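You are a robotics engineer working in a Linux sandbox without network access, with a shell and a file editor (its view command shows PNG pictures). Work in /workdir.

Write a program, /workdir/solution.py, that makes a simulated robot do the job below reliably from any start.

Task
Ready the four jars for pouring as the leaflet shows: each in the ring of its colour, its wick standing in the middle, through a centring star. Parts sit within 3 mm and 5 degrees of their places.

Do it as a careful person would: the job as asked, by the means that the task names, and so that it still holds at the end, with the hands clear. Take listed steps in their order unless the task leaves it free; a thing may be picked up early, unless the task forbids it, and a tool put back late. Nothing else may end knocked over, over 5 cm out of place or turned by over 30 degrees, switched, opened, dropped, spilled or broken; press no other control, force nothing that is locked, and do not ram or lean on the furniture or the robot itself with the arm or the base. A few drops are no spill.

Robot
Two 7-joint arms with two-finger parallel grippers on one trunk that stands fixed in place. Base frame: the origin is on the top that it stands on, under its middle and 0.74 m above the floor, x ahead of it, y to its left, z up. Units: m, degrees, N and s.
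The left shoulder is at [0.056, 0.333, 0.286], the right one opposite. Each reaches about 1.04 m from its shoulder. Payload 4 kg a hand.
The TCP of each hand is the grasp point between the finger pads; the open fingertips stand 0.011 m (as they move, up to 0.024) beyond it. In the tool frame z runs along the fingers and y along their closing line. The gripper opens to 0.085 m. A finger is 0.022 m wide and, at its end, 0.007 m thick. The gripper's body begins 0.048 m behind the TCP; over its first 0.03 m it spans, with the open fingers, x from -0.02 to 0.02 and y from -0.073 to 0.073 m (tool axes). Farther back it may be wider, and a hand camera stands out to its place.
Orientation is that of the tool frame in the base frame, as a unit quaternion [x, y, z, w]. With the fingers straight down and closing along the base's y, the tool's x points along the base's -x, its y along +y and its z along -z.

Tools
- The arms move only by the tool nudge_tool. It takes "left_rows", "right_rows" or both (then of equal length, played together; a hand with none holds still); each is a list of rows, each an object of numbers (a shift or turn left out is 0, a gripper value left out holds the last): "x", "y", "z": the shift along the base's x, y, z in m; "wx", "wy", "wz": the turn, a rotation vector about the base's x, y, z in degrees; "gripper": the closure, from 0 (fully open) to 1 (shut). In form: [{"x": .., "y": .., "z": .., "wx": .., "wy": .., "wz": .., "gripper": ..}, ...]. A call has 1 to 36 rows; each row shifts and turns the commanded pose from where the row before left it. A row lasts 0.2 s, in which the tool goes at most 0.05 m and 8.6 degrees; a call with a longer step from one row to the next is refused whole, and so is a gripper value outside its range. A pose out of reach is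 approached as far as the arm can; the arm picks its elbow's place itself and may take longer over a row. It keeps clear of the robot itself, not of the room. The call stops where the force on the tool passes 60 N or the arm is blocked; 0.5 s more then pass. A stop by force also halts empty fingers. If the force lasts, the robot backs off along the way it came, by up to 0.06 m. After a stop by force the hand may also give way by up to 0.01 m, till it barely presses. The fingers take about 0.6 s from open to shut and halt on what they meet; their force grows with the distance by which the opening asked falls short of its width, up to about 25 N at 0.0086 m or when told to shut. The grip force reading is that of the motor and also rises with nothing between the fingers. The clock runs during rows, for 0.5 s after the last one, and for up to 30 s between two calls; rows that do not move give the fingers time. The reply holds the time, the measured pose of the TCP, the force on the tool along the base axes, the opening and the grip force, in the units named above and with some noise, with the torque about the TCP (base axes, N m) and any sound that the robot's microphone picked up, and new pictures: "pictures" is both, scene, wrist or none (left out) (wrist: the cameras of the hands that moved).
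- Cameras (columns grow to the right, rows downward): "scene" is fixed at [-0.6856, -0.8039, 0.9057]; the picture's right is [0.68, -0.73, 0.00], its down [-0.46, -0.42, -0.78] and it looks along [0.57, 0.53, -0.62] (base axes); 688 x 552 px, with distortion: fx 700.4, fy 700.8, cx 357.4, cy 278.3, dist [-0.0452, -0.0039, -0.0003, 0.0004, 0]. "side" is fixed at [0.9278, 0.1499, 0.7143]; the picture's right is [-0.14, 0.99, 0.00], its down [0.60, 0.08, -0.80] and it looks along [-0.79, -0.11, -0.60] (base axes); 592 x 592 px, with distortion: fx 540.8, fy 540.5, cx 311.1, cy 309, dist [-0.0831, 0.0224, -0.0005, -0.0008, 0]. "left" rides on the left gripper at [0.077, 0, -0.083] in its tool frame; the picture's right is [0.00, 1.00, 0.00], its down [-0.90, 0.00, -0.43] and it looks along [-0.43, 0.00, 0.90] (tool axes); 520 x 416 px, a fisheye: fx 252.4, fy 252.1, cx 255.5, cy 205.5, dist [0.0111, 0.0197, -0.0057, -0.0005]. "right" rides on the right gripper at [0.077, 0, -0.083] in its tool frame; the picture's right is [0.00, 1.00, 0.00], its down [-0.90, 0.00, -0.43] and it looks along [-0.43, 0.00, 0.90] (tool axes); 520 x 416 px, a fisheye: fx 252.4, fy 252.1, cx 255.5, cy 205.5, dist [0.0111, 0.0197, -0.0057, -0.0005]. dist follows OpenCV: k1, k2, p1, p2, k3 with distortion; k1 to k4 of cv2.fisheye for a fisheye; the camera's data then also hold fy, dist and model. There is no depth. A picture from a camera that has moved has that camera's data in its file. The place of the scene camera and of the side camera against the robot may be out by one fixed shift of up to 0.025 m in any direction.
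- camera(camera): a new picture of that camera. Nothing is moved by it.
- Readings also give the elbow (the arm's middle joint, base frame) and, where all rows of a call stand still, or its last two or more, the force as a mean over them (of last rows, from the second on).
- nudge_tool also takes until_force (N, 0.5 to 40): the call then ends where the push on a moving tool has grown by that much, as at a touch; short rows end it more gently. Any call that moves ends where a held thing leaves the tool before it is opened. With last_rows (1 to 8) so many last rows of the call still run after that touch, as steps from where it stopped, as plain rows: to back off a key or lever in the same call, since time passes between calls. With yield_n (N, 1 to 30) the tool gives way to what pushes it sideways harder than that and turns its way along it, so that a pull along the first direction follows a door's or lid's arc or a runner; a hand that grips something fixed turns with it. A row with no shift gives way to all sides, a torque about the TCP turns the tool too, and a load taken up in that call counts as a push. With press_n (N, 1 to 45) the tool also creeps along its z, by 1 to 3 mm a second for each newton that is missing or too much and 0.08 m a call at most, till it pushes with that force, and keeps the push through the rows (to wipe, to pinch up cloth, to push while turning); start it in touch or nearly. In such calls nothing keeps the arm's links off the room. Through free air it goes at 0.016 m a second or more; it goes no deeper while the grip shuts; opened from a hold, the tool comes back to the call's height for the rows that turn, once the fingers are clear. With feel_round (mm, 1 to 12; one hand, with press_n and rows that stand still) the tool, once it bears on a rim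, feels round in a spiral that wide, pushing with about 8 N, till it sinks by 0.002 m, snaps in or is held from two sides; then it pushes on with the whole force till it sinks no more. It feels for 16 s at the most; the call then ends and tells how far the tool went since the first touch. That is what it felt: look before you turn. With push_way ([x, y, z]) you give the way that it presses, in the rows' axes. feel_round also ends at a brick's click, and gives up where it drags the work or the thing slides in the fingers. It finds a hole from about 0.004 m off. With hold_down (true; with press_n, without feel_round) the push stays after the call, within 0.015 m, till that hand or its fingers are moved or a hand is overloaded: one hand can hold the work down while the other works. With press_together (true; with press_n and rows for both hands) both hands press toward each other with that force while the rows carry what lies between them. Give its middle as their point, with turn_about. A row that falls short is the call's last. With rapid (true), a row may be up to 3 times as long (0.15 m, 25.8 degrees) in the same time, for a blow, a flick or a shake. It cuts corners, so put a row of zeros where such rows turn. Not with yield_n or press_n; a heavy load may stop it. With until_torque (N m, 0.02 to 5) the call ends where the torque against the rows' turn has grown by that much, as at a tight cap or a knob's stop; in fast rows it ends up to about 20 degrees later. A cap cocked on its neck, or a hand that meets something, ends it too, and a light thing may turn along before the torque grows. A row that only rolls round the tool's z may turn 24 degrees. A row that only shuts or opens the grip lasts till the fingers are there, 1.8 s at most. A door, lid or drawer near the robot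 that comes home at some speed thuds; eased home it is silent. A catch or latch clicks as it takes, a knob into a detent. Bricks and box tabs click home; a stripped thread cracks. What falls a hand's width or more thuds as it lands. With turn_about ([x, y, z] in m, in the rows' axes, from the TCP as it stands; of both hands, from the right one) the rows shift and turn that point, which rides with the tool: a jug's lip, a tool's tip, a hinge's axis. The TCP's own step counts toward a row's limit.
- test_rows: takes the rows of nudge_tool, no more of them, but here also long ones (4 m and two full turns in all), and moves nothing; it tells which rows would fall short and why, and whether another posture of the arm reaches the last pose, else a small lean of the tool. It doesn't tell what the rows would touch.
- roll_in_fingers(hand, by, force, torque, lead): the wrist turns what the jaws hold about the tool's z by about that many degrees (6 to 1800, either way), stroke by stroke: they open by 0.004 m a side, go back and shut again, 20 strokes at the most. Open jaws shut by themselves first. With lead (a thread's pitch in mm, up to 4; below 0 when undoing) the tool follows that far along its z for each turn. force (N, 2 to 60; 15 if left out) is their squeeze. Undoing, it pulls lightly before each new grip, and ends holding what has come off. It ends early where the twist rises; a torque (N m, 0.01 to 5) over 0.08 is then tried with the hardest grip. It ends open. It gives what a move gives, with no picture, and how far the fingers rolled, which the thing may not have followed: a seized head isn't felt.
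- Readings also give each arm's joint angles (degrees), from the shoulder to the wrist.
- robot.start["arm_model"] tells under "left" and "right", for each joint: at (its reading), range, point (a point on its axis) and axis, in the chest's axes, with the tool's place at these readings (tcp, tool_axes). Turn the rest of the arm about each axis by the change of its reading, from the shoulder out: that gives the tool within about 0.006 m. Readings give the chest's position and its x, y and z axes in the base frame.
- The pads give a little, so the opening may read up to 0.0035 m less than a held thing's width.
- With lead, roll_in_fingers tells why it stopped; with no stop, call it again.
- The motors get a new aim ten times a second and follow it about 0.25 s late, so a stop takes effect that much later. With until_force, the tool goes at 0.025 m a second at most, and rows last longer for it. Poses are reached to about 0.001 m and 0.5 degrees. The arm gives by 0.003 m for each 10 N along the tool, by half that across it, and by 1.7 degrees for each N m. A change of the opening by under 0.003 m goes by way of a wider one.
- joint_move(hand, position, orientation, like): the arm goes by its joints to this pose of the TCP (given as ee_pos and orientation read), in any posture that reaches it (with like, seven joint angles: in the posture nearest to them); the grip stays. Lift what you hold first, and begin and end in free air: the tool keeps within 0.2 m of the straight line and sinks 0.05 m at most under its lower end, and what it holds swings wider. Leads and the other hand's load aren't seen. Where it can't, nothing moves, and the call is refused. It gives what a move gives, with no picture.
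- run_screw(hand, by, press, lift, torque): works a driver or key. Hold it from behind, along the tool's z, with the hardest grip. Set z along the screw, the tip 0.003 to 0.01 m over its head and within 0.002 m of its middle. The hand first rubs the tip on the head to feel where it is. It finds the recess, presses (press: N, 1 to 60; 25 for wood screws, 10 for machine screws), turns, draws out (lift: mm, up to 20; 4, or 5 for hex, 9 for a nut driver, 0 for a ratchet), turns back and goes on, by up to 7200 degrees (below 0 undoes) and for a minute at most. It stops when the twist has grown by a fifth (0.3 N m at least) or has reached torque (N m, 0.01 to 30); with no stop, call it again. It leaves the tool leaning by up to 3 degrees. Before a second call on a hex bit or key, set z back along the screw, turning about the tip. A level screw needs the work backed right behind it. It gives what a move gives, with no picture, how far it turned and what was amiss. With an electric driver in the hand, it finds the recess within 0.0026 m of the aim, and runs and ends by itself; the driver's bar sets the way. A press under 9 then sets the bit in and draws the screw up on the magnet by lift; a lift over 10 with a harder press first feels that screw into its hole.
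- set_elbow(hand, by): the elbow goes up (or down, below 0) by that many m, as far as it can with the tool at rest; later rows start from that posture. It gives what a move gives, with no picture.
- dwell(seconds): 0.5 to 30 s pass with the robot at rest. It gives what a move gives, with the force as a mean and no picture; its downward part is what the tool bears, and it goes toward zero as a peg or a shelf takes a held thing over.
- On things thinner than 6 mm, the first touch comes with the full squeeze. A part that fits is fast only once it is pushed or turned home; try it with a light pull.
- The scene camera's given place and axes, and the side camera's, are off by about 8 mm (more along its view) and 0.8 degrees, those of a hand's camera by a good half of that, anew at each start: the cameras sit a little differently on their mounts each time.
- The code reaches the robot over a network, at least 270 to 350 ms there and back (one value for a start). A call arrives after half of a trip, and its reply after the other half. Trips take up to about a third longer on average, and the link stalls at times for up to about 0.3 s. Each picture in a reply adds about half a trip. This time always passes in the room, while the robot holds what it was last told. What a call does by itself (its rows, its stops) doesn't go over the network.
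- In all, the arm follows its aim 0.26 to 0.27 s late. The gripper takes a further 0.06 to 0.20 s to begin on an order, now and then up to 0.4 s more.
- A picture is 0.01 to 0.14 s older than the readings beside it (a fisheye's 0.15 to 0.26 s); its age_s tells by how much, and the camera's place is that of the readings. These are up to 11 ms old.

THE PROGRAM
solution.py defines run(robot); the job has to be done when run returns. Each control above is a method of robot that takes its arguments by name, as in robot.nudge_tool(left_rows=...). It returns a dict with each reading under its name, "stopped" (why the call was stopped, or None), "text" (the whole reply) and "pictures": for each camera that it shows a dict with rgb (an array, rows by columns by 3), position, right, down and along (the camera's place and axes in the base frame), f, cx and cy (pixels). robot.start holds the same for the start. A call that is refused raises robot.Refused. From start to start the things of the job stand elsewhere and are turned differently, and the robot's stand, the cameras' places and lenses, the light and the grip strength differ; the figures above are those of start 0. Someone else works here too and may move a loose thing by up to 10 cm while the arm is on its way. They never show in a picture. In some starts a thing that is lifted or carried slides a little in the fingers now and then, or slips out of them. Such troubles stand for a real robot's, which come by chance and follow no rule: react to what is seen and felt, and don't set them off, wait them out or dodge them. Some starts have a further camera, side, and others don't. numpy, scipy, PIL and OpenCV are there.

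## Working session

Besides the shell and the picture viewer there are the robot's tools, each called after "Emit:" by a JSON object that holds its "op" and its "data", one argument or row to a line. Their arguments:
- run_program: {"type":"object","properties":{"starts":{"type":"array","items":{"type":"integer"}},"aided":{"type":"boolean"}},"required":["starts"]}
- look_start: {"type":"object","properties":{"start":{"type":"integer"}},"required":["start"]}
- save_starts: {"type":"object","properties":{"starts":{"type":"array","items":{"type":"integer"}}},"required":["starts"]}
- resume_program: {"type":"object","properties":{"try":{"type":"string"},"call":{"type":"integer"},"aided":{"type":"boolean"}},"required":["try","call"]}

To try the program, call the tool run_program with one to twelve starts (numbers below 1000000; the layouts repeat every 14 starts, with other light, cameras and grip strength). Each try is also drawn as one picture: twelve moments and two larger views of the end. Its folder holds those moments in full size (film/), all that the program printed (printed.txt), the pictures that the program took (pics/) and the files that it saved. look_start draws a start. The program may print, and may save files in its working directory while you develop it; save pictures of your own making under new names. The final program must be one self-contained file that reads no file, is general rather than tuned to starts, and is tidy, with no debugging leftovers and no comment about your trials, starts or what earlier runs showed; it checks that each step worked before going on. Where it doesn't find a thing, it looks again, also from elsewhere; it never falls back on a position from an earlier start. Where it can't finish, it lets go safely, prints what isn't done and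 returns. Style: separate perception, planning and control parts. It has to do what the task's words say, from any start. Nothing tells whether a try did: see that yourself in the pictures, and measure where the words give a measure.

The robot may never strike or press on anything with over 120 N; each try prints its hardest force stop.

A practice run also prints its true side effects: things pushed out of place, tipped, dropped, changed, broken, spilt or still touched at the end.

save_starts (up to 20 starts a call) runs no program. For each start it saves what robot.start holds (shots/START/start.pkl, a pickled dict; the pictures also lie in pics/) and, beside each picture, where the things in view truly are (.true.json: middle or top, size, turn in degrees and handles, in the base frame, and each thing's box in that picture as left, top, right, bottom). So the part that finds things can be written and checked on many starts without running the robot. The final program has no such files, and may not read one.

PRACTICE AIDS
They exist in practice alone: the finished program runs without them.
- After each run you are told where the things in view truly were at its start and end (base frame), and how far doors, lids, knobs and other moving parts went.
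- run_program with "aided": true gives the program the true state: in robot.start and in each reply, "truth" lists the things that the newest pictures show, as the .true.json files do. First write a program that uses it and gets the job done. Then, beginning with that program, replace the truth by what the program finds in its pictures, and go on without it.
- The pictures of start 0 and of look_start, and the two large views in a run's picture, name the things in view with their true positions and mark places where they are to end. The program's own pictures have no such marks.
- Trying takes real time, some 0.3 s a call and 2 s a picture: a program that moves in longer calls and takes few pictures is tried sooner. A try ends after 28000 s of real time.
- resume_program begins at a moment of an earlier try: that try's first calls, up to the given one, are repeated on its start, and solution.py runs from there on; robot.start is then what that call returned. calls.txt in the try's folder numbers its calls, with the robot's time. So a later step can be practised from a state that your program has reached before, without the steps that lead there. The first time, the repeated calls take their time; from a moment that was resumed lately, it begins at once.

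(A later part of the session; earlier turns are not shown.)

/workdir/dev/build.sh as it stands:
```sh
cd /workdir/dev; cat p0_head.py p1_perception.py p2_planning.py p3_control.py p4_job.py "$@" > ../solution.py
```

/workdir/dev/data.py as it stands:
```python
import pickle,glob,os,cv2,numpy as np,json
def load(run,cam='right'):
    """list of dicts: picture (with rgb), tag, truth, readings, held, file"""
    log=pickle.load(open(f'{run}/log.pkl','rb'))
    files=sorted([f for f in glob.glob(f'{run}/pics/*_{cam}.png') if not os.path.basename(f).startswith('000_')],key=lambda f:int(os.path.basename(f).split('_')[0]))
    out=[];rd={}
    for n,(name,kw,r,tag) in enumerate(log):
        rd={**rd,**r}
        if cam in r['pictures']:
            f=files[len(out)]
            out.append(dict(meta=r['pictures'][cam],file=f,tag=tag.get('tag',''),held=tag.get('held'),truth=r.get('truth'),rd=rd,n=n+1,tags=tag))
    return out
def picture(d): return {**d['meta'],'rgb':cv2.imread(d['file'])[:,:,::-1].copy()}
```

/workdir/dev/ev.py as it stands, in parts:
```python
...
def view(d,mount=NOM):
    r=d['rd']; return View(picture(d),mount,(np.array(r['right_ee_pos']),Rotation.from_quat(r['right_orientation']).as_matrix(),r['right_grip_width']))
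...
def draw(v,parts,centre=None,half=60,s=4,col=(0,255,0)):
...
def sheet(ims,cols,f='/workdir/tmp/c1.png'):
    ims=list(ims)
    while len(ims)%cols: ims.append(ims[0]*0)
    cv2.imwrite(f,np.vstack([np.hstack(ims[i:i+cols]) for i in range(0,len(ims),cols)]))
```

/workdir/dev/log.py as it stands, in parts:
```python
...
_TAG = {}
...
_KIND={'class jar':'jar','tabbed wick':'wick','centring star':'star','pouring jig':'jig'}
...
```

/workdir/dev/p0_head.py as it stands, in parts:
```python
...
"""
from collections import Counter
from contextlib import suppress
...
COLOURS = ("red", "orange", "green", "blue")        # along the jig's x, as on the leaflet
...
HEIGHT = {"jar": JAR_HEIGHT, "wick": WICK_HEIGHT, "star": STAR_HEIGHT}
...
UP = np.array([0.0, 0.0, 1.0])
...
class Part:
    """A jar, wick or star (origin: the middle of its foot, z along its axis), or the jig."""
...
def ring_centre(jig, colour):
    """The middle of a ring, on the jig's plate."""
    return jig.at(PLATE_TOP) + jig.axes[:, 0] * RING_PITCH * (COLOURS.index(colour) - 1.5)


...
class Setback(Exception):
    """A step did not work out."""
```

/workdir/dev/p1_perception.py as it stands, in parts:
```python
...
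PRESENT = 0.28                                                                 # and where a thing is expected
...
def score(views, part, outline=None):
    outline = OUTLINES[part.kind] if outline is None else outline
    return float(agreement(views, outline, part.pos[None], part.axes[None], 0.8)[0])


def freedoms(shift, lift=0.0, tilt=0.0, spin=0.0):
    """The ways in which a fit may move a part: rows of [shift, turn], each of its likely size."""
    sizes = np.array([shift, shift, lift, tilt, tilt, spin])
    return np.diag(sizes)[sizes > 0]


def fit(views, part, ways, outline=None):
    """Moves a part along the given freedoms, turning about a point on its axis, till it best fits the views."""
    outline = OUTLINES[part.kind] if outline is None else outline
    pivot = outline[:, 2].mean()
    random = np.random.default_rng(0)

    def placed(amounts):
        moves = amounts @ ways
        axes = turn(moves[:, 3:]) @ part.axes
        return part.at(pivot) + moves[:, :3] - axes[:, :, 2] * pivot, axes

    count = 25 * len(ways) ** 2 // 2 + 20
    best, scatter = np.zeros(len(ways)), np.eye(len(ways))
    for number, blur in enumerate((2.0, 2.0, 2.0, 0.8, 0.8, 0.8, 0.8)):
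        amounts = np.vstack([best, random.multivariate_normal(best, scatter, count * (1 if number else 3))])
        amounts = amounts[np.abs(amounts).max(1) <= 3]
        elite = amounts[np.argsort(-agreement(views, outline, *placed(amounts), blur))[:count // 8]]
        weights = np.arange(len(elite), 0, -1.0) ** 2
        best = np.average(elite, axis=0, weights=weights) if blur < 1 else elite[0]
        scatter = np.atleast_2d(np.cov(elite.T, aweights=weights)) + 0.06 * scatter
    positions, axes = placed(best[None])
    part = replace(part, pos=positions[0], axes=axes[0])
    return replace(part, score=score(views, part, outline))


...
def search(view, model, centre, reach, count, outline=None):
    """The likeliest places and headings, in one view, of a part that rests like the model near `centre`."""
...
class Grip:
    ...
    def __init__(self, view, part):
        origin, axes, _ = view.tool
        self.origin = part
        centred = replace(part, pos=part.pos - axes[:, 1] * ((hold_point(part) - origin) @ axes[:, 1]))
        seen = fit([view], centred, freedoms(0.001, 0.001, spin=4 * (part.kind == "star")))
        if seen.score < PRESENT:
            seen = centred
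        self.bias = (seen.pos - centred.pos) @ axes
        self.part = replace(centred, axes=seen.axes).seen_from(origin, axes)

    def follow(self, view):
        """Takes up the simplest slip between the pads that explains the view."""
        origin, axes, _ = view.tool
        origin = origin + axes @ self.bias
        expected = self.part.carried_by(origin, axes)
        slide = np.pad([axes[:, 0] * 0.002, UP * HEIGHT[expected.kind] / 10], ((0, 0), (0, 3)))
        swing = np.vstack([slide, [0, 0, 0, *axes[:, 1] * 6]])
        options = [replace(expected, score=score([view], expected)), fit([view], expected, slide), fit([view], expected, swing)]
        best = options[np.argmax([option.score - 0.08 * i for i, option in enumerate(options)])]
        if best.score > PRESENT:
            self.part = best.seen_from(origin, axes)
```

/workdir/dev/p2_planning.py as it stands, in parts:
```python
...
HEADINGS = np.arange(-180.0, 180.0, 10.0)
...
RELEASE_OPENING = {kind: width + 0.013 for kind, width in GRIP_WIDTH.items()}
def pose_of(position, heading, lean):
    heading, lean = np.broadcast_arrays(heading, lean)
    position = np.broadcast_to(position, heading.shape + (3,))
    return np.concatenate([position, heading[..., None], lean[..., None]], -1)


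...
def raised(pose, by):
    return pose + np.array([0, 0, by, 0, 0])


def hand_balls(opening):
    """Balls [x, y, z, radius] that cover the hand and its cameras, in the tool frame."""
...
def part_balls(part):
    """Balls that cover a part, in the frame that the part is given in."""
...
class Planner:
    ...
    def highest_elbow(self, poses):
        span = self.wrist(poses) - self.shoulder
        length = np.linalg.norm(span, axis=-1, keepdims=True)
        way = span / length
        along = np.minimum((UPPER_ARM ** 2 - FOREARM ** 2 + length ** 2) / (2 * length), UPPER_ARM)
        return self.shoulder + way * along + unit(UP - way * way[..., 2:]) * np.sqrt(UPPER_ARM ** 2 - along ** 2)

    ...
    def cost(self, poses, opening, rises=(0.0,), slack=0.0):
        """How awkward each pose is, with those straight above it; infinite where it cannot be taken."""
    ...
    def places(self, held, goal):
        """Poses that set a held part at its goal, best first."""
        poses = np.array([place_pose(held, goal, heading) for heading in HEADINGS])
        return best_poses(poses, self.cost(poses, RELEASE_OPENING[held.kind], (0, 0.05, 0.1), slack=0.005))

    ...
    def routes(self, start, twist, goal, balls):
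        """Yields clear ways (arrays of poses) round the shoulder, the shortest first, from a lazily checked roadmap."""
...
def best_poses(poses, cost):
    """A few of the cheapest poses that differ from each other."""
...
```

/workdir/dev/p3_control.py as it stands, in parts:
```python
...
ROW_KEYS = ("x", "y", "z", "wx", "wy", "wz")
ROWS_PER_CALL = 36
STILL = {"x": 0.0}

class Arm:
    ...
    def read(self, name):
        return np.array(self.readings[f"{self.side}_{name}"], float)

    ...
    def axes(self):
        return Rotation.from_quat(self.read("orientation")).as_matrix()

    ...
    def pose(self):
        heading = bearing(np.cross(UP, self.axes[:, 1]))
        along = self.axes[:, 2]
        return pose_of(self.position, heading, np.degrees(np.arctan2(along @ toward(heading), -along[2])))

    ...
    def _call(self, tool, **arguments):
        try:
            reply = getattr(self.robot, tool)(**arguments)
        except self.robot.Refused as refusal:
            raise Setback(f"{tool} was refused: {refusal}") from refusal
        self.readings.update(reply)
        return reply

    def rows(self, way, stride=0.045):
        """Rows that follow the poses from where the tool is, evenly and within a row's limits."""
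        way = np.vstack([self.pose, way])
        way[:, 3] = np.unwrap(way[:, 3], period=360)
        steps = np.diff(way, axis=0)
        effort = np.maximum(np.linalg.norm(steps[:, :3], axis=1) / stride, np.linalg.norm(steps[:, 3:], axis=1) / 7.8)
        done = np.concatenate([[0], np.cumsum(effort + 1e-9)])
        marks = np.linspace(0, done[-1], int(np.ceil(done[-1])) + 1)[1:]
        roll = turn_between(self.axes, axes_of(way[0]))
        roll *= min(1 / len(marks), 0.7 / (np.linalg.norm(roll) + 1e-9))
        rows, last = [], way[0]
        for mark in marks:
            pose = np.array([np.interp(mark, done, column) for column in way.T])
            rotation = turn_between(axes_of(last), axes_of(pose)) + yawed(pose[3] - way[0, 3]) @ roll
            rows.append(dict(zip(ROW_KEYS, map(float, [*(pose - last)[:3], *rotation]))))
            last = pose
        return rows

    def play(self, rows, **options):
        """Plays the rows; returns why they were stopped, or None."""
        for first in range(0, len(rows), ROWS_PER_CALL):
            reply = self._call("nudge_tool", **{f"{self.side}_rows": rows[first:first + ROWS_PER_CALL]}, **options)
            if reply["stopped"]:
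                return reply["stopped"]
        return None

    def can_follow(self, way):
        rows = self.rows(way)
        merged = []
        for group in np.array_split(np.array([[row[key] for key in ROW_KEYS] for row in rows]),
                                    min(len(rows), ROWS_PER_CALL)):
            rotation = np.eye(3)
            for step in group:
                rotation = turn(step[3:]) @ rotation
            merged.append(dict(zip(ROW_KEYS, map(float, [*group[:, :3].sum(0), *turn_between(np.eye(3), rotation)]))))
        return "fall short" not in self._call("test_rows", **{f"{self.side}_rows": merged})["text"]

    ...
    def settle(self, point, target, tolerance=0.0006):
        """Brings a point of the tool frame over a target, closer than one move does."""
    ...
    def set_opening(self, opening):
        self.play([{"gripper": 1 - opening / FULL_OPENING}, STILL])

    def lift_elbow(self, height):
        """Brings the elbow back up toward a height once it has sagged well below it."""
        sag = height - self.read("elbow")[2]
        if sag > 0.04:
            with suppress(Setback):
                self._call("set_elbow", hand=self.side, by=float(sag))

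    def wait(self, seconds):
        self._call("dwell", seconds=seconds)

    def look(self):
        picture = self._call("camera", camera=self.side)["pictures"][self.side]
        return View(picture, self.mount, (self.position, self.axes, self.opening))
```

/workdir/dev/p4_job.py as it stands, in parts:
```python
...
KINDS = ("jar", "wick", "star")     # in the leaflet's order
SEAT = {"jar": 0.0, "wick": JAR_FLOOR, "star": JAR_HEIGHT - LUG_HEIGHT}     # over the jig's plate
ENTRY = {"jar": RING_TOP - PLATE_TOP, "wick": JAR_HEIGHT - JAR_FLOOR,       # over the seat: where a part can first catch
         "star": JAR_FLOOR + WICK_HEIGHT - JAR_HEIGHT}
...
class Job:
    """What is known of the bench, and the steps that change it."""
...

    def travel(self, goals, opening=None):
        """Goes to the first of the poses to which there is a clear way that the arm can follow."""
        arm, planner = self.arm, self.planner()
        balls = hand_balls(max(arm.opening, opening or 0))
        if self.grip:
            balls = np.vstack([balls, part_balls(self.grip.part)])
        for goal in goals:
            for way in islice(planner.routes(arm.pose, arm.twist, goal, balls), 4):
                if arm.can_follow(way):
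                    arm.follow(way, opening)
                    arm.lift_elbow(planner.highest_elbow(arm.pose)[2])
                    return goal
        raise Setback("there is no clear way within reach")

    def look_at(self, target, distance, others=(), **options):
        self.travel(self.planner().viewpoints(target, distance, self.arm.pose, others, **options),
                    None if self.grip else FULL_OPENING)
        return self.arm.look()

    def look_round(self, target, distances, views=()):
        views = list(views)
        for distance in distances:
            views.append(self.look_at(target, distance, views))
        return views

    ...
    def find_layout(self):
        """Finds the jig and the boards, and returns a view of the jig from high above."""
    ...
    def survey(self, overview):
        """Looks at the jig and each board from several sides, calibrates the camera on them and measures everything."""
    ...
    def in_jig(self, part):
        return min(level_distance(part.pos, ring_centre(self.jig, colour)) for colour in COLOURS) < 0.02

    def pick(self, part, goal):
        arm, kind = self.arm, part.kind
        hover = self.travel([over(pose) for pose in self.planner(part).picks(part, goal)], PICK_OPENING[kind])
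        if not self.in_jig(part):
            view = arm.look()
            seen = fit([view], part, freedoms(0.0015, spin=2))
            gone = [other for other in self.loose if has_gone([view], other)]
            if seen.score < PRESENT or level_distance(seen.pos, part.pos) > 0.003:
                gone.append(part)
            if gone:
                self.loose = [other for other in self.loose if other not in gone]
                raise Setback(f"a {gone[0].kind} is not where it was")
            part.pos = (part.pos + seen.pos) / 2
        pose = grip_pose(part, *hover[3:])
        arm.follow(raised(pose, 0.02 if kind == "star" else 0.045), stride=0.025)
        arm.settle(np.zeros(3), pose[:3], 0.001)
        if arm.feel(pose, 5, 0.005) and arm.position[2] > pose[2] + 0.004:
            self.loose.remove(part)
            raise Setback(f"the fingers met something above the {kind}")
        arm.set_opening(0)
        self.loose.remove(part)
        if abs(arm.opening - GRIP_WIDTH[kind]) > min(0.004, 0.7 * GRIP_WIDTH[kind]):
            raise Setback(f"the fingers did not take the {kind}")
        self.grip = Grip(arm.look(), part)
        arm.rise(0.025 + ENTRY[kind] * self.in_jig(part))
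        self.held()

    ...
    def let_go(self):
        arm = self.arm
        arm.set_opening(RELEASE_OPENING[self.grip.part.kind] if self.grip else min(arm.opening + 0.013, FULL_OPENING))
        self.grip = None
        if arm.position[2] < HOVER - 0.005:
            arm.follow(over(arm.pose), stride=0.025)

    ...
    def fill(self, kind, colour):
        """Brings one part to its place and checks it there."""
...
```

```bash
cd /workdir; for s in 0 7 27 6; do echo == $s; grep -B1 Setback runs/010_start$s/out.txt | cut -c1-160; done; echo; echo == 18; sed -n '24,50p' runs/010_start18/out.txt | cut -c1-170; grep -c Setb runs/010_start18/out.txt; echo == 23;  sed -n '20,400p' runs/010_start23/out.txt | grep -v '^   <[sw]' | head -24 | cut -c1-170
```

```text
== 0
132 220.5 pick wick [0.202 0.132 0.009] [-0.592  0.663  0.677] [ 77. -20.] 
Setback: stopped in row 8 (right hand): the held thing left the tool; the commanded pose is now the measured one
== 7
== 27
356 556.0 inspect FAILED star blue
Setback: the star of the blue ring does not sit right
== 6
107 193.5 pick FAILED <jar red [-0.1752 -0.3243  0.009 ] t0 s0.84 err[51.8 23.7  0. ] tt0> <jar red [-0.0114 -0.2341  0.014 ] t0 s0.00>
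Setback: the fingers did not take the jar

== 18
74 145.1 lower 0.0005
    seen [ 0.9 -0.2] 0.0 0.75
79 150.6 inspect <jar green [ 0.025  -0.1553  0.014 ] t0 s0.75 err[-0.  -0.3 -0. ] tt0> 
92 168.3 pick jar [-0.206 -0.499  0.009] [-2.282 -0.536  2.281] [-147.  -31.] 
Setback: there is no clear way within reach
105 179.8 line_up <jar orange [-0.2061 -0.4986  0.0362] t0 s0.47 err[-0.1  0.4  0.2] tt0> [-150.  -32.] 0.0536 
107 183.8 lower -0.0002
109 187.0 free_hand 
120 198.5 take_stock [-0.21  -0.499  0.157] 
   <jar red [-0.2231 -0.3371  0.009 ] t0 s0.83 err[-0.1 -0.1  0. ] tt0> 
   <star  [0.3142 0.0038 0.009 ] t0 s0.67 err[-0.8  0.1  0. ] tt0 y0.2> 
   <star  [0.3103 0.0995 0.009 ] t0 s0.67 err[-1.  -0.7 -0. ] tt0 y0.1> 
   <star  [0.215  0.0898 0.009 ] t0 s0.67 err[-0.6 -0.2  0. ] tt0 y0.1> 
   <star  [0.2109 0.1857 0.009 ] t0 s0.62 err[-0.6 -1.   0. ] tt0 y0.0> 
   <wick  [ 0.2686 -0.0493  0.009 ] t0 s0.76 err[-0.4 -0.3  0. ] tt0> 
   <wick  [0.1691 0.0372 0.009 ] t0 s0.69 err[0.1 0.2 0. ] tt0> 
   <wick  [ 0.219  -0.0059  0.009 ] t0 s0.69 err[0.  0.1 0. ] tt0> 
   <wick  [0.1189 0.0804 0.009 ] t0 s0.62 err[-0.1 -0.6  0. ] tt0> 
   <jar orange [-0.2062 -0.4983  0.009 ] t0 s0.83 err[-0.2 -0.3  0. ] tt0> 
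134 216.7 pick jar [-0.206 -0.498  0.009] [-2.033 -1.654  0.923] [-147.  -32.] 
Setback: there is no clear way within reach
147 228.4 line_up <jar orange [-0.2055 -0.4987  0.0357] t0 s0.56 err[-0.5 -0.7 -0.3] tt0> [-150.  -32.] 0.0531 
154 237.5 lower 0.0000
156 241.0 free_hand 
167 252.3 take_stock [-0.209 -0.5    0.156] 
   <jar red [-0.2231 -0.3371  0.009 ] t0 s0.83 err[-0.1 -0.1  0. ] tt0> 
   <star  [0.3142 0.0038 0.009 ] t0 s0.67 err[-0.8  0.1  0. ] tt0 y0.2> 
5
== 23
54 101.3 inspect <jar blue [0.3965 0.0598 0.014 ] t0 s0.77 err[0.5 0.8 0. ] tt0> 
61 114.7 pick FAILED <jar green [ 0.761  -0.3428  0.009 ] t0 s0.80> <jar green [ 0.4531 -0.0001  0.014 ] t0 s0.00>
Setback: the fingers did not take the jar
64 120.2 free_hand 
70 128.1 take_stock [ 0.759 -0.343  0.157] 
   <jar orange [ 0.8367 -0.2507  0.009 ] t0 s0.86 err[-0.3 -0.7  0. ] tt0> 
   <jar red [ 0.6759 -0.2737  0.009 ] t0 s0.85 err[-0.1  0.3  0. ] tt0> 
   <jar green [ 0.7524 -0.2459  0.009 ] t0 s0.85 err[0.4 0.1 0. ] tt0> 
79 146.2 pick jar [ 0.752 -0.246  0.009] [-0.081  0.28   0.058] [27.  8.] 
Setback: stopped in row 8 (right hand): the held thing left the tool; the commanded pose is now the measured one
84 154.5 free_hand 
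90 161.9 take_stock [ 0.598 -0.012  0.157] 
   <jar orange [ 0.8367 -0.2507  0.009 ] t0 s0.86 err[-0.3 -0.7  0. ] tt0> 
   <jar red [ 0.6759 -0.2737  0.009 ] t0 s0.85 err[-0.1  0.3  0. ] tt0> 
96 179.7 take_stock [ 0.481 -0.03   0.   ] 
   <jar orange [ 0.8367 -0.2507  0.009 ] t0 s0.86 err[-0.3 -0.7  0. ] tt0> 
   <jar red [ 0.6759 -0.2737  0.009 ] t0 s0.85 err[-0.1  0.3  0. ] tt0> 
102 207.2 take_stock [ 0.76  -0.265  0.009] 
   <jar orange [ 0.8367 -0.2507  0.009 ] t0 s0.86 err[-0.3 -0.7  0. ] tt0> 
   <jar red [ 0.6759 -0.2737  0.009 ] t0 s0.85 err[-0.1  0.3  0. ] tt0> 
108 234.9 take_stock [0.26  0.22  0.009] 
   <jar orange [ 0.8367 -0.2507  0.009 ] t0 s0.86 err[-0.3 -0.7  0. ] tt0> 
   <jar red [ 0.6759 -0.2737  0.009 ] t0 s0.85 err[-0.1  0.3  0. ] tt0> 
114 259.6 take_stock [0.302 0.229 0.236] 
```

```bash
cd /workdir && sed -n '92,104p' runs/010_start18/calls_full.txt | cut -c1-330 | awk 'NR<=3||NR>9' ; python - <<'E'
import pickle
L=pickle.load(open('/workdir/runs/010_start18/log.pkl','rb'))
for i in (92,96): print(L[i][2]['text'][:500])
print(pickle.load(open('/workdir/shots/4/start.pkl','rb'))['arm_model']['right']['range'])
E
cat >> dev/ev.py <<'E'
def mount_of(run):
    import re
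    l=[l for l in open(run+'/out.txt') if ' survey [' in l][0]
    return np.array(l[l.index('[')+1:l.index(']')].split(),float)*[.001,.001,.001,1,1,1]
E
cat > tmp/s5.py <<'E'
exec(open('/workdir/dev/ev.py').read())
run='/workdir/runs/010_start23'; D=[d for d in load(run) if 84<d['n']<=102]; m=mount_of(run)
ims=[]
for d in D:
    t=[t for t in d['truth'] if t['name']=='class jar' and t['tilt']>5]; print(d['n'],t)
    if t: ims.append(draw(view(d,m),[],np.array(t[0]['centre']),55,4))
sheet(ims,3)
E
python tmp/s5.py
```

```text
92 nudge_tool 168.3 2 {} [-0.209, -0.5011, 0.0809] 0.0536 [-0.8, -0.8, -1.3] [175.1, 71.3, -75.3, 97.4, 47.3, 93.0, -51.8] [-0.3351, -0.2861, 0.4284]   pick
93 test_rows 168.3 9 {}       {'right hand would fall short': "row 8 (row 8: the arm would meet the robot's body; short by 0.043 m and 3.0 degrees; another posture of the arm reaches the last pose)"} 
94 test_rows 168.3 11 {}       {'right hand would fall short': "row 9, 11 (row 9: the arm would meet the robot's body; short by 0.021 m and 2.0 degrees; another posture of the arm reaches the last pose)"} 
101 test_rows 168.3 1 {}       {'every row is in reach': ''} free_hand
102 nudge_tool 176.7 1 {} [-0.2094, -0.5005, 0.0933] 0.0536 [-0.7, -0.1, -1.3] [173.8, 70.6, -76.5, 96.9, 45.7, 93.7, -52.9] [-0.3301, -0.2762, 0.4333]   free_hand
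103 set_elbow 178.0 0 {'hand': 'right', 'by': 0.16519096061366545} [-0.2093, -0.5006, 0.0933] 0.0536 [-0.1, 0.4, -1.3] [175.2, 65.4, -69.4, 97.0, 41.3, 88.9, -47.6] [-0.3206, -0.2899, 0.4669]  {'right hand out of reach, approached as far as the arm can': 'row 1'} free_hand
104 camera 178.0 0 {'camera': 'right'}        line_up
right hand would fall short: row 8 (row 8: the arm would meet the robot's body; short by 0.043 m and 3.0 degrees; another posture of the arm reaches the last pose)
right hand would fall short: row 10, 15, 17, 18, 19, 21, 22, 23 (row 10: the arm would meet the robot's body; short by 0.006 m and 4.0 degrees; another posture of the arm reaches the last pose)
[[-175.0, 175.0], [-126.0, 126.0], [-175.0, 175.0], [2.0, 145.0], [-175.0, 175.0], [-117.0, 117.0], [-175.0, 175.0]]
87 [{'name': 'class jar', 'centre': [0.654, -0.073, 0.027], 'size': [0.054, 0.054, 0.062], 'yaw': -136.0, 'tilt': 90, 'foot_top_z': [-0.011, 0.065]}]
90 [{'name': 'class jar', 'centre': [0.654, -0.073, 0.027], 'size': [0.054, 0.054, 0.062], 'yaw': -136.0, 'tilt': 90, 'foot_top_z': [-0.011, 0.065]}]
93 [{'name': 'class jar', 'centre': [0.654, -0.073, 0.027], 'size': [0.054, 0.054, 0.062], 'yaw': -136.0, 'tilt': 90, 'foot_top_z': [-0.011, 0.065]}]
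96 [{'name': 'class jar', 'centre': [0.654, -0.073, 0.027], 'size': [0.054, 0.054, 0.062], 'yaw': -136.0, 'tilt': 90, 'foot_top_z': [-0.011, 0.065]}]
99 [{'name': 'class jar', 'centre': [0.654, -0.073, 0.027], 'size': [0.054, 0.054, 0.062], 'yaw': -136.0, 'tilt': 90, 'foot_top_z': [-0.011, 0.065]}]
102 [{'name': 'class jar', 'centre': [0.654, -0.073, 0.027], 'size': [0.054, 0.054, 0.062], 'yaw': -136.0, 'tilt': 90, 'foot_top_z': [-0.011, 0.065]}]
```

View /workdir/tmp/c1.png

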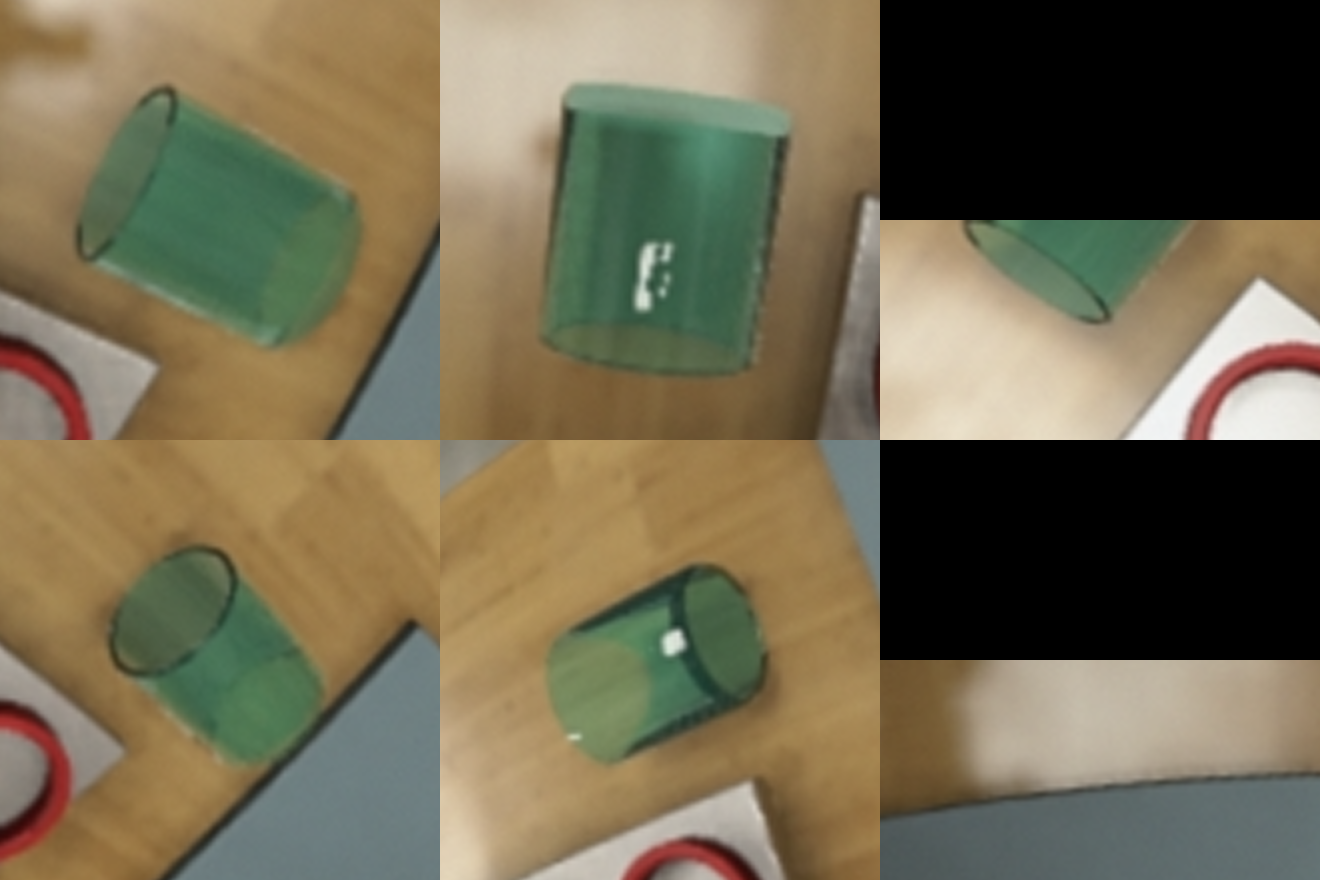

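```bash
cd /workdir && grep -B8 Setback runs/010_start27/out.txt | cut -c1-160; cat > tmp/stat.py <<'E'
import sys,re,glob,numpy as np
np.set_printoptions(suppress=True,precision=2,linewidth=200)
R={}
for f in sorted(sum([glob.glob(f'/workdir/runs/{a}_*/out.txt') for a in sys.argv[1:]],[])):
    k=None
    for l in open(f):
        if m:=re.search(r' pick (\w+) \[',l): k=m[1]
        if m:=re.search(r'(line_up|inspect) <(\w+).* t(\d+) s(\S+) err\[(.*?)\] tt(\d+)(?: y(\S+)>)?',l):
            e=np.array(m[5].split(),float); R.setdefault(m[1]+' '+m[2],[]).append([np.hypot(*e[:2]),abs(e[2]),abs(int(m[3])-int(m[6])),abs(float(m[7] or 0))])
        if m:=re.search(r'seen \[(.*?)\] (\S+) (\S+)',l): R.setdefault('seen '+k,[]).append([np.hypot(*np.array(m[1].split(),float)),abs(float(m[2])),-float(m[3])])
        if m:=re.search(r' lower (-?\d\S+)',l): R.setdefault('gap '+k,[]).append([abs(float(m[1]))*1e3])
for k in sorted(R): print(k,len(R[k]),*np.percentile(R[k],[50,90,100],axis=0).T)
E
python tmp/stat.py 010
```

```text
331 520.8 pick star [0.269 0.228 0.009] [0. 0. 0.] [80.  8.] 
334 523.8 check_jig True
336 526.3 line_up <star  [ 0.1439 -0.0517  0.1228] t0 s0.60 err[ 0.5  0.2 -0.2] tt0 y5.3> [120.   8.] 0.0175 
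345 539.0 lower -0.0000
    seen [-0.5  0.1] -5.0 -0.04
    seen [-0.7  0.2] -5.6 0.27
    seen [-1.2  0.2] -5.5 0.45
356 556.0 inspect FAILED star blue
Setback: the star of the blue ring does not sit right
gap jar 27 [0.2  0.34 0.6 ]
gap star 24 [0.1 0.3 1.3]
gap wick 22 [0.15 0.3  0.5 ]
inspect jar 22 [0.46 0.85 0.94] [0. 0. 0.] [0. 0. 0.] [0. 0. 0.]
inspect star 44 [0.97 1.41 1.72] [0. 0. 0.] [0. 0. 0.] [0.3 0.6 1.1]
inspect wick 23 [0.64 1.08 1.32] [0. 0. 0.] [0. 0. 0.] [0. 0. 0.]
line_up jar 27 [0.41 0.81 0.99] [0.3  0.64 0.8 ] [0. 0. 0.] [0. 0. 0.]
line_up star 24 [0.54 0.9  1.17] [0.25 0.5  1.5 ] [0.  0.7 4. ] [0.6 1.2 5.3]
line_up wick 22 [0.5  0.89 0.94] [0.2 0.5 0.7] [0. 0. 0.] [0. 0. 0.]
seen jar 22 [0.91 1.37 1.63] [0. 0. 0.] [-0.73 -0.68 -0.68]
seen star 60 [0.79 1.32 1.61] [0.65 2.01 5.6 ] [-0.43 -0.16  0.04]
seen wick 25 [1.2  2.   2.47] [0. 0. 0.] [-0.63 -0.57 -0.52]
```

```bash
cd /workdir && cat > tmp/e.py <<'E'
import sys; sys.path.insert(0,'/workdir/dev'); from ed import sub
sub('p0_head.py',"from collections","import re\nfrom collections")
sub('p3_control.py',"    def can_follow(self, way):\n",'''    def share_in_reach(self, way):
        """How much of a way the arm can follow from its present posture: 1 if all of it."""
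''','''        return "fall short" not in self._call("test_rows", **{f"{self.side}_rows": merged})["text"]''',
'''        short = re.search(r"fall short\\D*(\\d+)", self._call("test_rows", **{f"{self.side}_rows": merged})["text"])
        return (int(short[1]) - 1) / len(merged) if short else 1''')
sub('p4_job.py',("    def travel(","    def look_at("),'''    def travel(self, goals, opening=None):
        """Goes to the first of the poses that has a clear way; in stages, lifting the elbow, if the arm needs that."""
        arm, planner = self.arm, self.planner()
        balls = hand_balls(max(arm.opening, opening or 0))
        if self.grip:
            balls = np.vstack([balls, part_balls(self.grip.part)])
        for _ in range(4):
            stage, reached = [], None
            for goal, way in ((goal, way) for goal in goals for way in islice(planner.routes(arm.pose, arm.twist, goal, balls), 3)):
                share = arm.share_in_reach(way)
                if share == 1:
                    stage, reached = way, goal
                    break
                if len(stage) < 2:
                    stage = way[:int(0.7 * share * len(way))]
            if not len(stage):
                break
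            arm.follow(stage, opening, CARRY_STRIDE if self.grip else STRIDE)
            arm.lift_elbow(planner.highest_elbow(arm.pose)[2])
            if reached is not None:
                return reached
        raise Setback("there is no clear way within reach")

''','''        arm.settle(np.zeros(3), pose[:3], 0.001)
''','''        arm.settle(np.zeros(3), pose[:3], 0.001)
        if not self.in_jig(part) and fit([arm.look()], part, freedoms(0.0012, 0.001)).score < PRESENT:
            self.loose.remove(part)
            raise Setback(f"the {kind} is not where it was")
''')
sub('p3_control.py',"ROWS_PER_CALL = 36","ROWS_PER_CALL = 36\nSTRIDE, CARRY_STRIDE = 0.045, 0.03  # of a row, with an empty hand and with a load","stride=0.045","stride=STRIDE")
sub('p1_perception.py','''        seen = fit([view], centred, freedoms(0.001, 0.001, spin=4 * (part.kind == "star")))
''','''        seen = fit([view], centred, freedoms(0.0013, 0.001, spin=4 * (part.kind == "star")), effort=5)
''',"def fit(views, part, ways, outline=None):","def fit(views, part, ways, outline=None, effort=1):","count = 25 * len(ways) ** 2 // 2 + 20","count = effort * (25 * len(ways) ** 2 // 2 + 20)",
'''        swing = np.vstack([slide, [0, 0, 0, *axes[:, 1] * 6]])
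        options = [replace(expected, score=score([view], expected)), fit([view], expected, slide), fit([view], expected, swing)]''','''        swing = np.vstack([slide, [0, 0, 0, *axes[:, 1] * 6]])
        options = [replace(expected, score=score([view], expected))]
        options += [fit([view], expected, ways, effort=3) for ways in (slide, swing)]''')
E
python tmp/e.py
cat > dev/x_drops.py <<'E'
def _run(robot):
    j=Job(robot); a=j.arm; j.survey(j.find_layout()); rnd=np.random.default_rng(int(abs(robot.start['left_ee_pos'][0])*1e4))
    for c in ('blue',): j.fill('jar',c)
    def views(kind,at):
        a.wait(2); V=[]
        with suppress(Setback):
            _TAG['tag']='near'; V=j.look_round(at*[1,1,0],(.28,.28))
        now=[t for t in _R.truth if _KIND.get(t['name'])==kind and not any(np.linalg.norm(np.array(t['centre'])-p.middle)<.012 for p in j.loose+list(j.seated.values())+gone)]
        print('DROP',kind,at.round(3),[(t['centre'],t['tilt']) for t in now])
        for t in now[:1]:
            c=np.array(t['centre']); gone.append(Part(kind,c-UP*HEIGHT[kind]/2))
            with suppress(Setback):
                _TAG['tag']='oblique'; W=[]
                for _ in range(2): W.append(j.look_at(c,.22,W,slant=(18,35)))
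        _TAG['tag']=''
    gone=[]
    for kind in KINDS:
        for n in range(3 if kind=='jar' else 4):
            try:
                part=[p for p in j.loose if p.kind==kind][0]
                goal=Part(kind,ring_centre(j.jig,'green' if kind=='jar' else COLOURS[n])+UP*SEAT[kind],j.jig.axes)
                j.pick(part,goal); pl=j.planner()
                if kind=='jar':
                    spot=part.pos+(goal.pos-part.pos)*rnd.uniform(.2,.7)-j.jig.axes[:,1]*rnd.uniform(0,.1); spot[2]=.09
                    P=pose_of(spot,*[g.ravel() for g in np.meshgrid(HEADINGS,[a.pose[4]+45,a.pose[4]-45])])
                    G=best_poses(P,pl.cost(P,.08,(0,.05)))
                if kind=='jar' and G: j.travel(G); a.set_opening(.07)
                else:
                    g=raised(pl.places(j.grip.part,goal)[0],ENTRY[kind]+.025)
                    way=next(pl.routes(a.pose,a.twist,g,np.vstack([hand_balls(.06),part_balls(j.grip.part)])))
                    rows=a.rows(way,.03); rows=rows[:int(rnd.uniform(.35,1)*len(rows))+2]; rows[-3]['gripper']=1-RELEASE_OPENING[kind]/.085
                    a.play(rows)
                at=a.position; j.let_go(); views(kind,at)
            except (Setback,StopIteration,IndexError) as e: print('SB',e); j.let_go()
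E
sh dev/build.sh log.py x_drops.py && python -c "import solution"
```

```text
(no output)
```

Emit:
{"op": "run_program", "data": {
  "starts": [33,35,36,38,30,41],
  "aided": true
}}

```text
start 33: the program ran to its end; ended at 455 s after 315 calls; force stops 0; side effects: none; picture: runs/011_start33/film.png
truly, at the start (base frame, m): pouring jig middle [0.496, -0.004, 0.014], turned 130.0 degrees; class jar middle [0.69, -0.256, 0.04], turned 125.0 degrees; tabbed wick middle [0.366, 0.239, 0.057], turned 139.0 degrees; centring star middle [0.309, 0.281, 0.022], turned 139.0 degrees; class jar middle [0.851, -0.277, 0.04], turned 125.0 degrees; tabbed wick middle [0.322, 0.19, 0.057], turned 139.0 degrees; centring star middle [0.215, 0.276, 0.022], turned 164.0 degrees; class jar middle [0.753, -0.346, 0.04], turned 125.0 degrees; tabbed wick middle [0.279, 0.14, 0.057], turned 139.0 degrees; centring star middle [0.227, 0.18, 0.022], turned -171.0 degrees; class jar middle [0.788, -0.187, 0.04], turned 125.0 degrees; tabbed wick middle [0.235, 0.09, 0.057], turned 139.0 degrees; centring star middle [0.134, 0.177, 0.022], turned -146.0 degrees; wicking leaflet middle [0.269, -0.225, 0.133], turned 136.0 degrees; wick board middle [0.252, 0.208, 0.005], turned 139.0 degrees
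truly, at the end (base frame, m): pouring jig middle [0.496, -0.004, 0.014], turned 130.0 degrees; class jar middle [0.731, -0.072, 0.031], turned -172.0 degrees; tabbed wick middle [0.472, 0.176, 0.008], turned -155.0 degrees; centring star middle [0.48, 0.137, 0.013], turned 77.0 degrees; class jar middle [0.851, -0.277, 0.04], turned 125.0 degrees; tabbed wick middle [0.423, 0.136, 0.018], turned -154.0 degrees; centring star middle [0.27, 0.243, 0.022], turned 152.0 degrees; class jar middle [0.687, -0.112, 0.031], turned -107.0 degrees; tabbed wick middle [0.409, -0.081, 0.006], turned 134.0 degrees; centring star middle [0.529, 0.065, 0.013], turned -177.0 degrees; class jar middle [0.417, 0.091, 0.045], turned 164.0 degrees; tabbed wick middle [0.336, 0.031, 0.006], turned 18.0 degrees; centring star middle [0.341, 0.12, 0.018], turned -123.0 degrees; wick board middle [0.252, 0.208, 0.005], turned 139.0 degrees
real 692 cpu 33

start 35: the program ran to its end; ended at 524 s after 339 calls; force stops 0; side effects: none; picture: runs/011_start35/film.png
truly, at the start (base frame, m): pouring jig middle [0.5, 0.015, 0.014], turned 133.0 degrees; class jar middle [0.646, -0.247, 0.04], turned 137.0 degrees; tabbed wick middle [0.352, 0.229, 0.057], turned 132.0 degrees; centring star middle [0.301, 0.277, 0.022], turned 132.0 degrees; class jar middle [0.808, -0.234, 0.04], turned 137.0 degrees; tabbed wick middle [0.303, 0.185, 0.057], turned 132.0 degrees; centring star middle [0.207, 0.283, 0.022], turned 157.0 degrees; class jar middle [0.726, -0.322, 0.04], turned 137.0 degrees; tabbed wick middle [0.254, 0.141, 0.057], turned 132.0 degrees; centring star middle [0.207, 0.186, 0.022], turned -178.0 degrees; class jar middle [0.728, -0.159, 0.04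], turned 137.0 degrees; tabbed wick middle [0.205, 0.097, 0.057], turned 132.0 degrees; centring star middle [0.114, 0.195, 0.022], turned -153.0 degrees; wicking leaflet middle [0.273, -0.226, 0.133], turned 140.0 degrees; wick board middle [0.235, 0.211, 0.005], turned 132.0 degrees
truly, at the end (base frame, m): pouring jig middle [0.5, 0.015, 0.014], turned 133.0 degrees; class jar middle [0.687, 0.006, 0.031], turned -151.0 degrees; tabbed wick middle [0.379, 0.213, 0.01], turned 13.0 degrees; centring star middle [0.358, 0.201, 0.022], turned 121.0 degrees; class jar middle [0.808, -0.234, 0.04], turned 137.0 degrees; tabbed wick middle [0.491, 0.188, 0.006], turned 142.0 degrees; centring star middle [0.344, 0.133, 0.013], turned -123.0 degrees; class jar middle [0.622, -0.132, 0.027], turned -48.0 degrees; tabbed wick middle [0.331, 0.024, 0.006], turned 137.0 degrees; centring star middle [0.473, 0.185, 0.013], turned 127.0 degrees; class jar middle [0.417, 0.106, 0.045], turned 170.0 degrees; tabbed wick middle [0.394, -0.021, 0.006], turned 133.0 degrees; centring star middle [0.494, 0.025, 0.035], turned -110.0 degrees; wick board middle [0.235, 0.211, 0.005], turned 132.0 degrees; wicking leaflet middle [0.273, -0.226, 0.133], turned 140.0 degrees
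real 757 cpu 33

start 36: the program ran to its end; ended at 509 s after 330 calls; force stops 0; side effects: none; picture: runs/011_start36/film.png
truly, at the start (base frame, m): pouring jig middle [0.5, -0.01, 0.014], turned 117.0 degrees; class jar middle [0.678, -0.243, 0.04], turned 134.0 degrees; tabbed wick middle [0.371, 0.238, 0.057], turned 130.0 degrees; centring star middle [0.32, 0.287, 0.022], turned 130.0 degrees; class jar middle [0.84, -0.238, 0.04], turned 134.0 degrees; tabbed wick middle [0.32, 0.195, 0.057], turned 130.0 degrees; centring star middle [0.227, 0.296, 0.022], turned 155.0 degrees; class jar middle [0.755, -0.322, 0.04], turned 134.0 degrees; tabbed wick middle [0.27, 0.153, 0.057], turned 130.0 degrees; centring star middle [0.225, 0.199, 0.022], turned -180.0 degrees; class jar middle [0.764, -0.159, 0.04], turned 134.0 degrees; tabbed wick middle [0.219, 0.11, 0.057], turned 130.0 degrees; centring star middle [0.132, 0.211, 0.022], turned -155.0 degrees; wicking leaflet middle [0.247, -0.183, 0.133], turned 129.0 degrees; wick board middle [0.253, 0.223, 0.005], turned 130.0 degrees
truly, at the end (base frame, m): pouring jig middle [0.5, -0.01, 0.014], turned 117.0 degrees; class jar middle [0.655, -0.005, 0.031], turned 179.0 degrees; tabbed wick middle [0.534, 0.103, 0.048], turned 100.0 degrees; centring star middle [0.561, 0.079, 0.012], turned 83.0 degrees; class jar middle [0.717, -0.01, 0.031], turned 32.0 degrees; tabbed wick middle [0.386, 0.184, 0.011], turned -158.0 degrees; centring star middle [0.369, 0.198, 0.022], turned 147.0 degrees; class jar middle [0.635, -0.119, 0.027], turned -163.0 degrees; tabbed wick middle [0.34, 0.108, 0.048], turned 121.0 degrees; centring star middle [0.398, 0.139, 0.024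], turned 179.0 degrees; class jar middle [0.443, 0.1, 0.045], turned 172.0 degrees; tabbed wick middle [0.378, -0.007, 0.006], turned 118.0 degrees; centring star middle [0.248, 0.179, 0.022], turned -150.0 degrees; wick board middle [0.253, 0.223, 0.005], turned 130.0 degrees; wicking leaflet middle [0.247, -0.183, 0.133], turned 129.0 degrees
real 755 cpu 35

start 38: the program crashed; ended at 68 s after 34 calls; force stops 0; side effects: none; picture: runs/011_start38/film.png
truly, at the start (base frame, m): pouring jig middle [0.527, 0.033, 0.014], turned 151.0 degrees; class jar middle [0.64, -0.337, 0.04], turned 134.0 degrees; tabbed wick middle [0.373, 0.25, 0.057], turned 134.0 degrees; centring star middle [0.32, 0.296, 0.022], turned 134.0 degrees; class jar middle [0.803, -0.334, 0.04], turned 134.0 degrees; tabbed wick middle [0.326, 0.204, 0.057], turned 134.0 degrees; centring star middle [0.226, 0.299, 0.022], turned 159.0 degrees; class jar middle [0.716, -0.417, 0.04], turned 134.0 degrees; tabbed wick middle [0.278, 0.158, 0.057], turned 134.0 degrees; centring star middle [0.23, 0.202, 0.022], turned -176.0 degrees; class jar middle [0.727, -0.254, 0.04], turned 134.0 degrees; tabbed wick middle [0.231, 0.112, 0.057], turned 134.0 degrees; centring star middle [0.137, 0.208, 0.022], turned -151.0 degrees; wicking leaflet middle [0.273, -0.214, 0.133], turned 134.0 degrees; wick board middle [0.257, 0.228, 0.005], turned 134.0 degrees
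truly, at the end (base frame, m): pouring jig middle [0.527, 0.033, 0.014], turned 151.0 degrees; class jar middle [0.64, -0.337, 0.04], turned 134.0 degrees; tabbed wick middle [0.373, 0.25, 0.057], turned 134.0 degrees; centring star middle [0.32, 0.296, 0.022], turned 134.0 degrees; class jar middle [0.803, -0.334, 0.04], turned 134.0 degrees; tabbed wick middle [0.326, 0.204, 0.057], turned 134.0 degrees; centring star middle [0.226, 0.299, 0.022], turned 159.0 degrees; class jar middle [0.716, -0.417, 0.04], turned 134.0 degrees; tabbed wick middle [0.278, 0.158, 0.057], turned 134.0 degrees; centring star middle [0.23, 0.202, 0.022], turned -176.0 degrees; class jar middle [0.73, -0.32, 0.04], turned 134.0 degrees; tabbed wick middle [0.231, 0.112, 0.057], turned 134.0 degrees; centring star middle [0.137, 0.208, 0.022], turned -151.0 degrees; jar board middle [0.722, -0.335, 0.005], turned 134.0 degrees
real 108 cpu 10
Traceback (most recent call last):
  File "solution.py", line 1389, in run
    _run(_R)
    ~~~~^^^^
  File "solution.py", line 1429, in _run
    for c in ('blue',): j.fill('jar',c)
                        ~~~~~~^^^^^^^^^
  File "solution.py", line 1304, in fill
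    self.pick(part, goal)
    ~~~~~~~~~^^^^^^^^^^^^
  File "solution.py", line 1415, in g
    try: r=f(s,*a,**k)
           ~^^^^^^^^^^
  File "solution.py", line 1190, in pick
    raise Setback(f"the {kind} is not where it was")
<run_path>.Setback: the jar is not where it was

start 30: the program ran to its end; ended at 513 s after 335 calls; force stops 0; side effects: none; picture: runs/011_start30/film.png
truly, at the start (base frame, m): pouring jig middle [0.04, -0.131, 0.014], turned 41.0 degrees; class jar middle [-0.191, -0.33, 0.04], turned 31.0 degrees; tabbed wick middle [0.324, 0.007, 0.057], turned 37.0 degrees; centring star middle [0.376, 0.055, 0.022], turned 37.0 degrees; class jar middle [-0.223, -0.49, 0.04], turned 31.0 degrees; tabbed wick middle [0.284, 0.06, 0.057], turned 37.0 degrees; centring star middle [0.39, 0.148, 0.022], turned 62.0 degrees; class jar middle [-0.285, -0.388, 0.04], turned 31.0 degrees; tabbed wick middle [0.244, 0.113, 0.057], turned 37.0 degrees; centring star middle [0.293, 0.155, 0.022], turned 87.0 degrees; class jar middle [-0.129, -0.433, 0.04], turned 31.0 degrees; tabbed wick middle [0.204, 0.165, 0.057], turned 37.0 degrees; centring star middle [0.31, 0.247, 0.022], turned 112.0 degrees; wick board middle [0.316, 0.126, 0.005], turned 37.0 degrees
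truly, at the end (base frame, m): pouring jig middle [0.04, -0.131, 0.014], turned 41.0 degrees; class jar middle [-0.007, -0.298, 0.031], turned 9.0 degrees; tabbed wick middle [0.129, -0.105, 0.02], turned 145.0 degrees; centring star middle [0.167, 0.011, 0.017], turned 45.0 degrees; class jar middle [-0.052, -0.353, 0.031], turned -13.0 degrees; tabbed wick middle [-0.023, -0.159, 0.029], turned 89.0 degrees; centring star middle [0.195, 0.07, 0.018], turned 119.0 degrees; class jar middle [-0.077, -0.296, 0.031], turned 26.0 degrees; tabbed wick middle [0.185, 0.044, 0.048], turned 38.0 degrees; centring star middle [0.129, -0.171, 0.013], turned -83.0 degrees; class jar middle [0.132, -0.049, 0.045], turned -128.0 degrees; tabbed wick middle [0.145, 0.077, 0.006], turned 170.0 degrees; centring star middle [0.068, -0.049, 0.022], turned -103.0 degrees; wick board middle [0.316, 0.126, 0.005], turned 37.0 degrees; wicking leaflet middle [-0.225, 0.097, 0.133], turned 58.0 degrees
real 754 cpu 53

start 41: the program crashed; ended at 72 s after 35 calls; force stops 0; side effects: none; picture: runs/011_start41/film.png
truly, at the start (base frame, m): pouring jig middle [0.055, -0.136, 0.014], turned 43.0 degrees; class jar middle [-0.207, -0.311, 0.04], turned 49.0 degrees; tabbed wick middle [0.323, -0.008, 0.057], turned 48.0 degrees; centring star middle [0.365, 0.049, 0.022], turned 48.0 degrees; class jar middle [-0.188, -0.472, 0.04], turned 49.0 degrees; tabbed wick middle [0.274, 0.036, 0.057], turned 48.0 degrees; centring star middle [0.361, 0.143, 0.022], turned 73.0 degrees; class jar middle [-0.279, -0.394, 0.04], turned 49.0 degrees; tabbed wick middle [0.225, 0.08, 0.057], turned 48.0 degrees; centring star middle [0.265, 0.131, 0.022], turned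 98.0 degrees; class jar middle [-0.116, -0.389, 0.04], turned 49.0 degrees; tabbed wick middle [0.176, 0.124, 0.057], turned 48.0 degrees; centring star middle [0.263, 0.225, 0.022], turned 123.0 degrees; wick board middle [0.293, 0.107, 0.005], turned 48.0 degrees
truly, at the end (base frame, m): pouring jig middle [0.055, -0.136, 0.014], turned 43.0 degrees; class jar middle [-0.207, -0.311, 0.04], turned 49.0 degrees; tabbed wick middle [0.323, -0.008, 0.057], turned 48.0 degrees; centring star middle [0.365, 0.049, 0.022], turned 48.0 degrees; class jar middle [-0.188, -0.472, 0.04], turned 49.0 degrees; tabbed wick middle [0.274, 0.036, 0.057], turned 48.0 degrees; centring star middle [0.361, 0.143, 0.022], turned 73.0 degrees; class jar middle [-0.279, -0.394, 0.04], turned 49.0 degrees; tabbed wick middle [0.225, 0.08, 0.057], turned 48.0 degrees; centring star middle [0.265, 0.131, 0.022], turned 98.0 degrees; class jar middle [-0.163, -0.358, 0.04], turned 47.0 degrees; tabbed wick middle [0.176, 0.124, 0.057], turned 48.0 degrees; centring star middle [0.263, 0.225, 0.022], turned 123.0 degrees; jar board middle [-0.198, -0.392, 0.005], turned 49.0 degrees
real 117 cpu 12
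Traceback (most recent call last):
  File "solution.py", line 1389, in run
    _run(_R)
    ~~~~^^^^
  File "solution.py", line 1429, in _run
    for c in ('blue',): j.fill('jar',c)
                        ~~~~~~^^^^^^^^^
  File "solution.py", line 1304, in fill
    self.pick(part, goal)
    ~~~~~~~~~^^^^^^^^^^^^
  File "solution.py", line 1415, in g
    try: r=f(s,*a,**k)
           ~^^^^^^^^^^
  File "solution.py", line 1190, in pick
    raise Setback(f"the {kind} is not where it was")
<run_path>.Setback: the jar is not where it was
```

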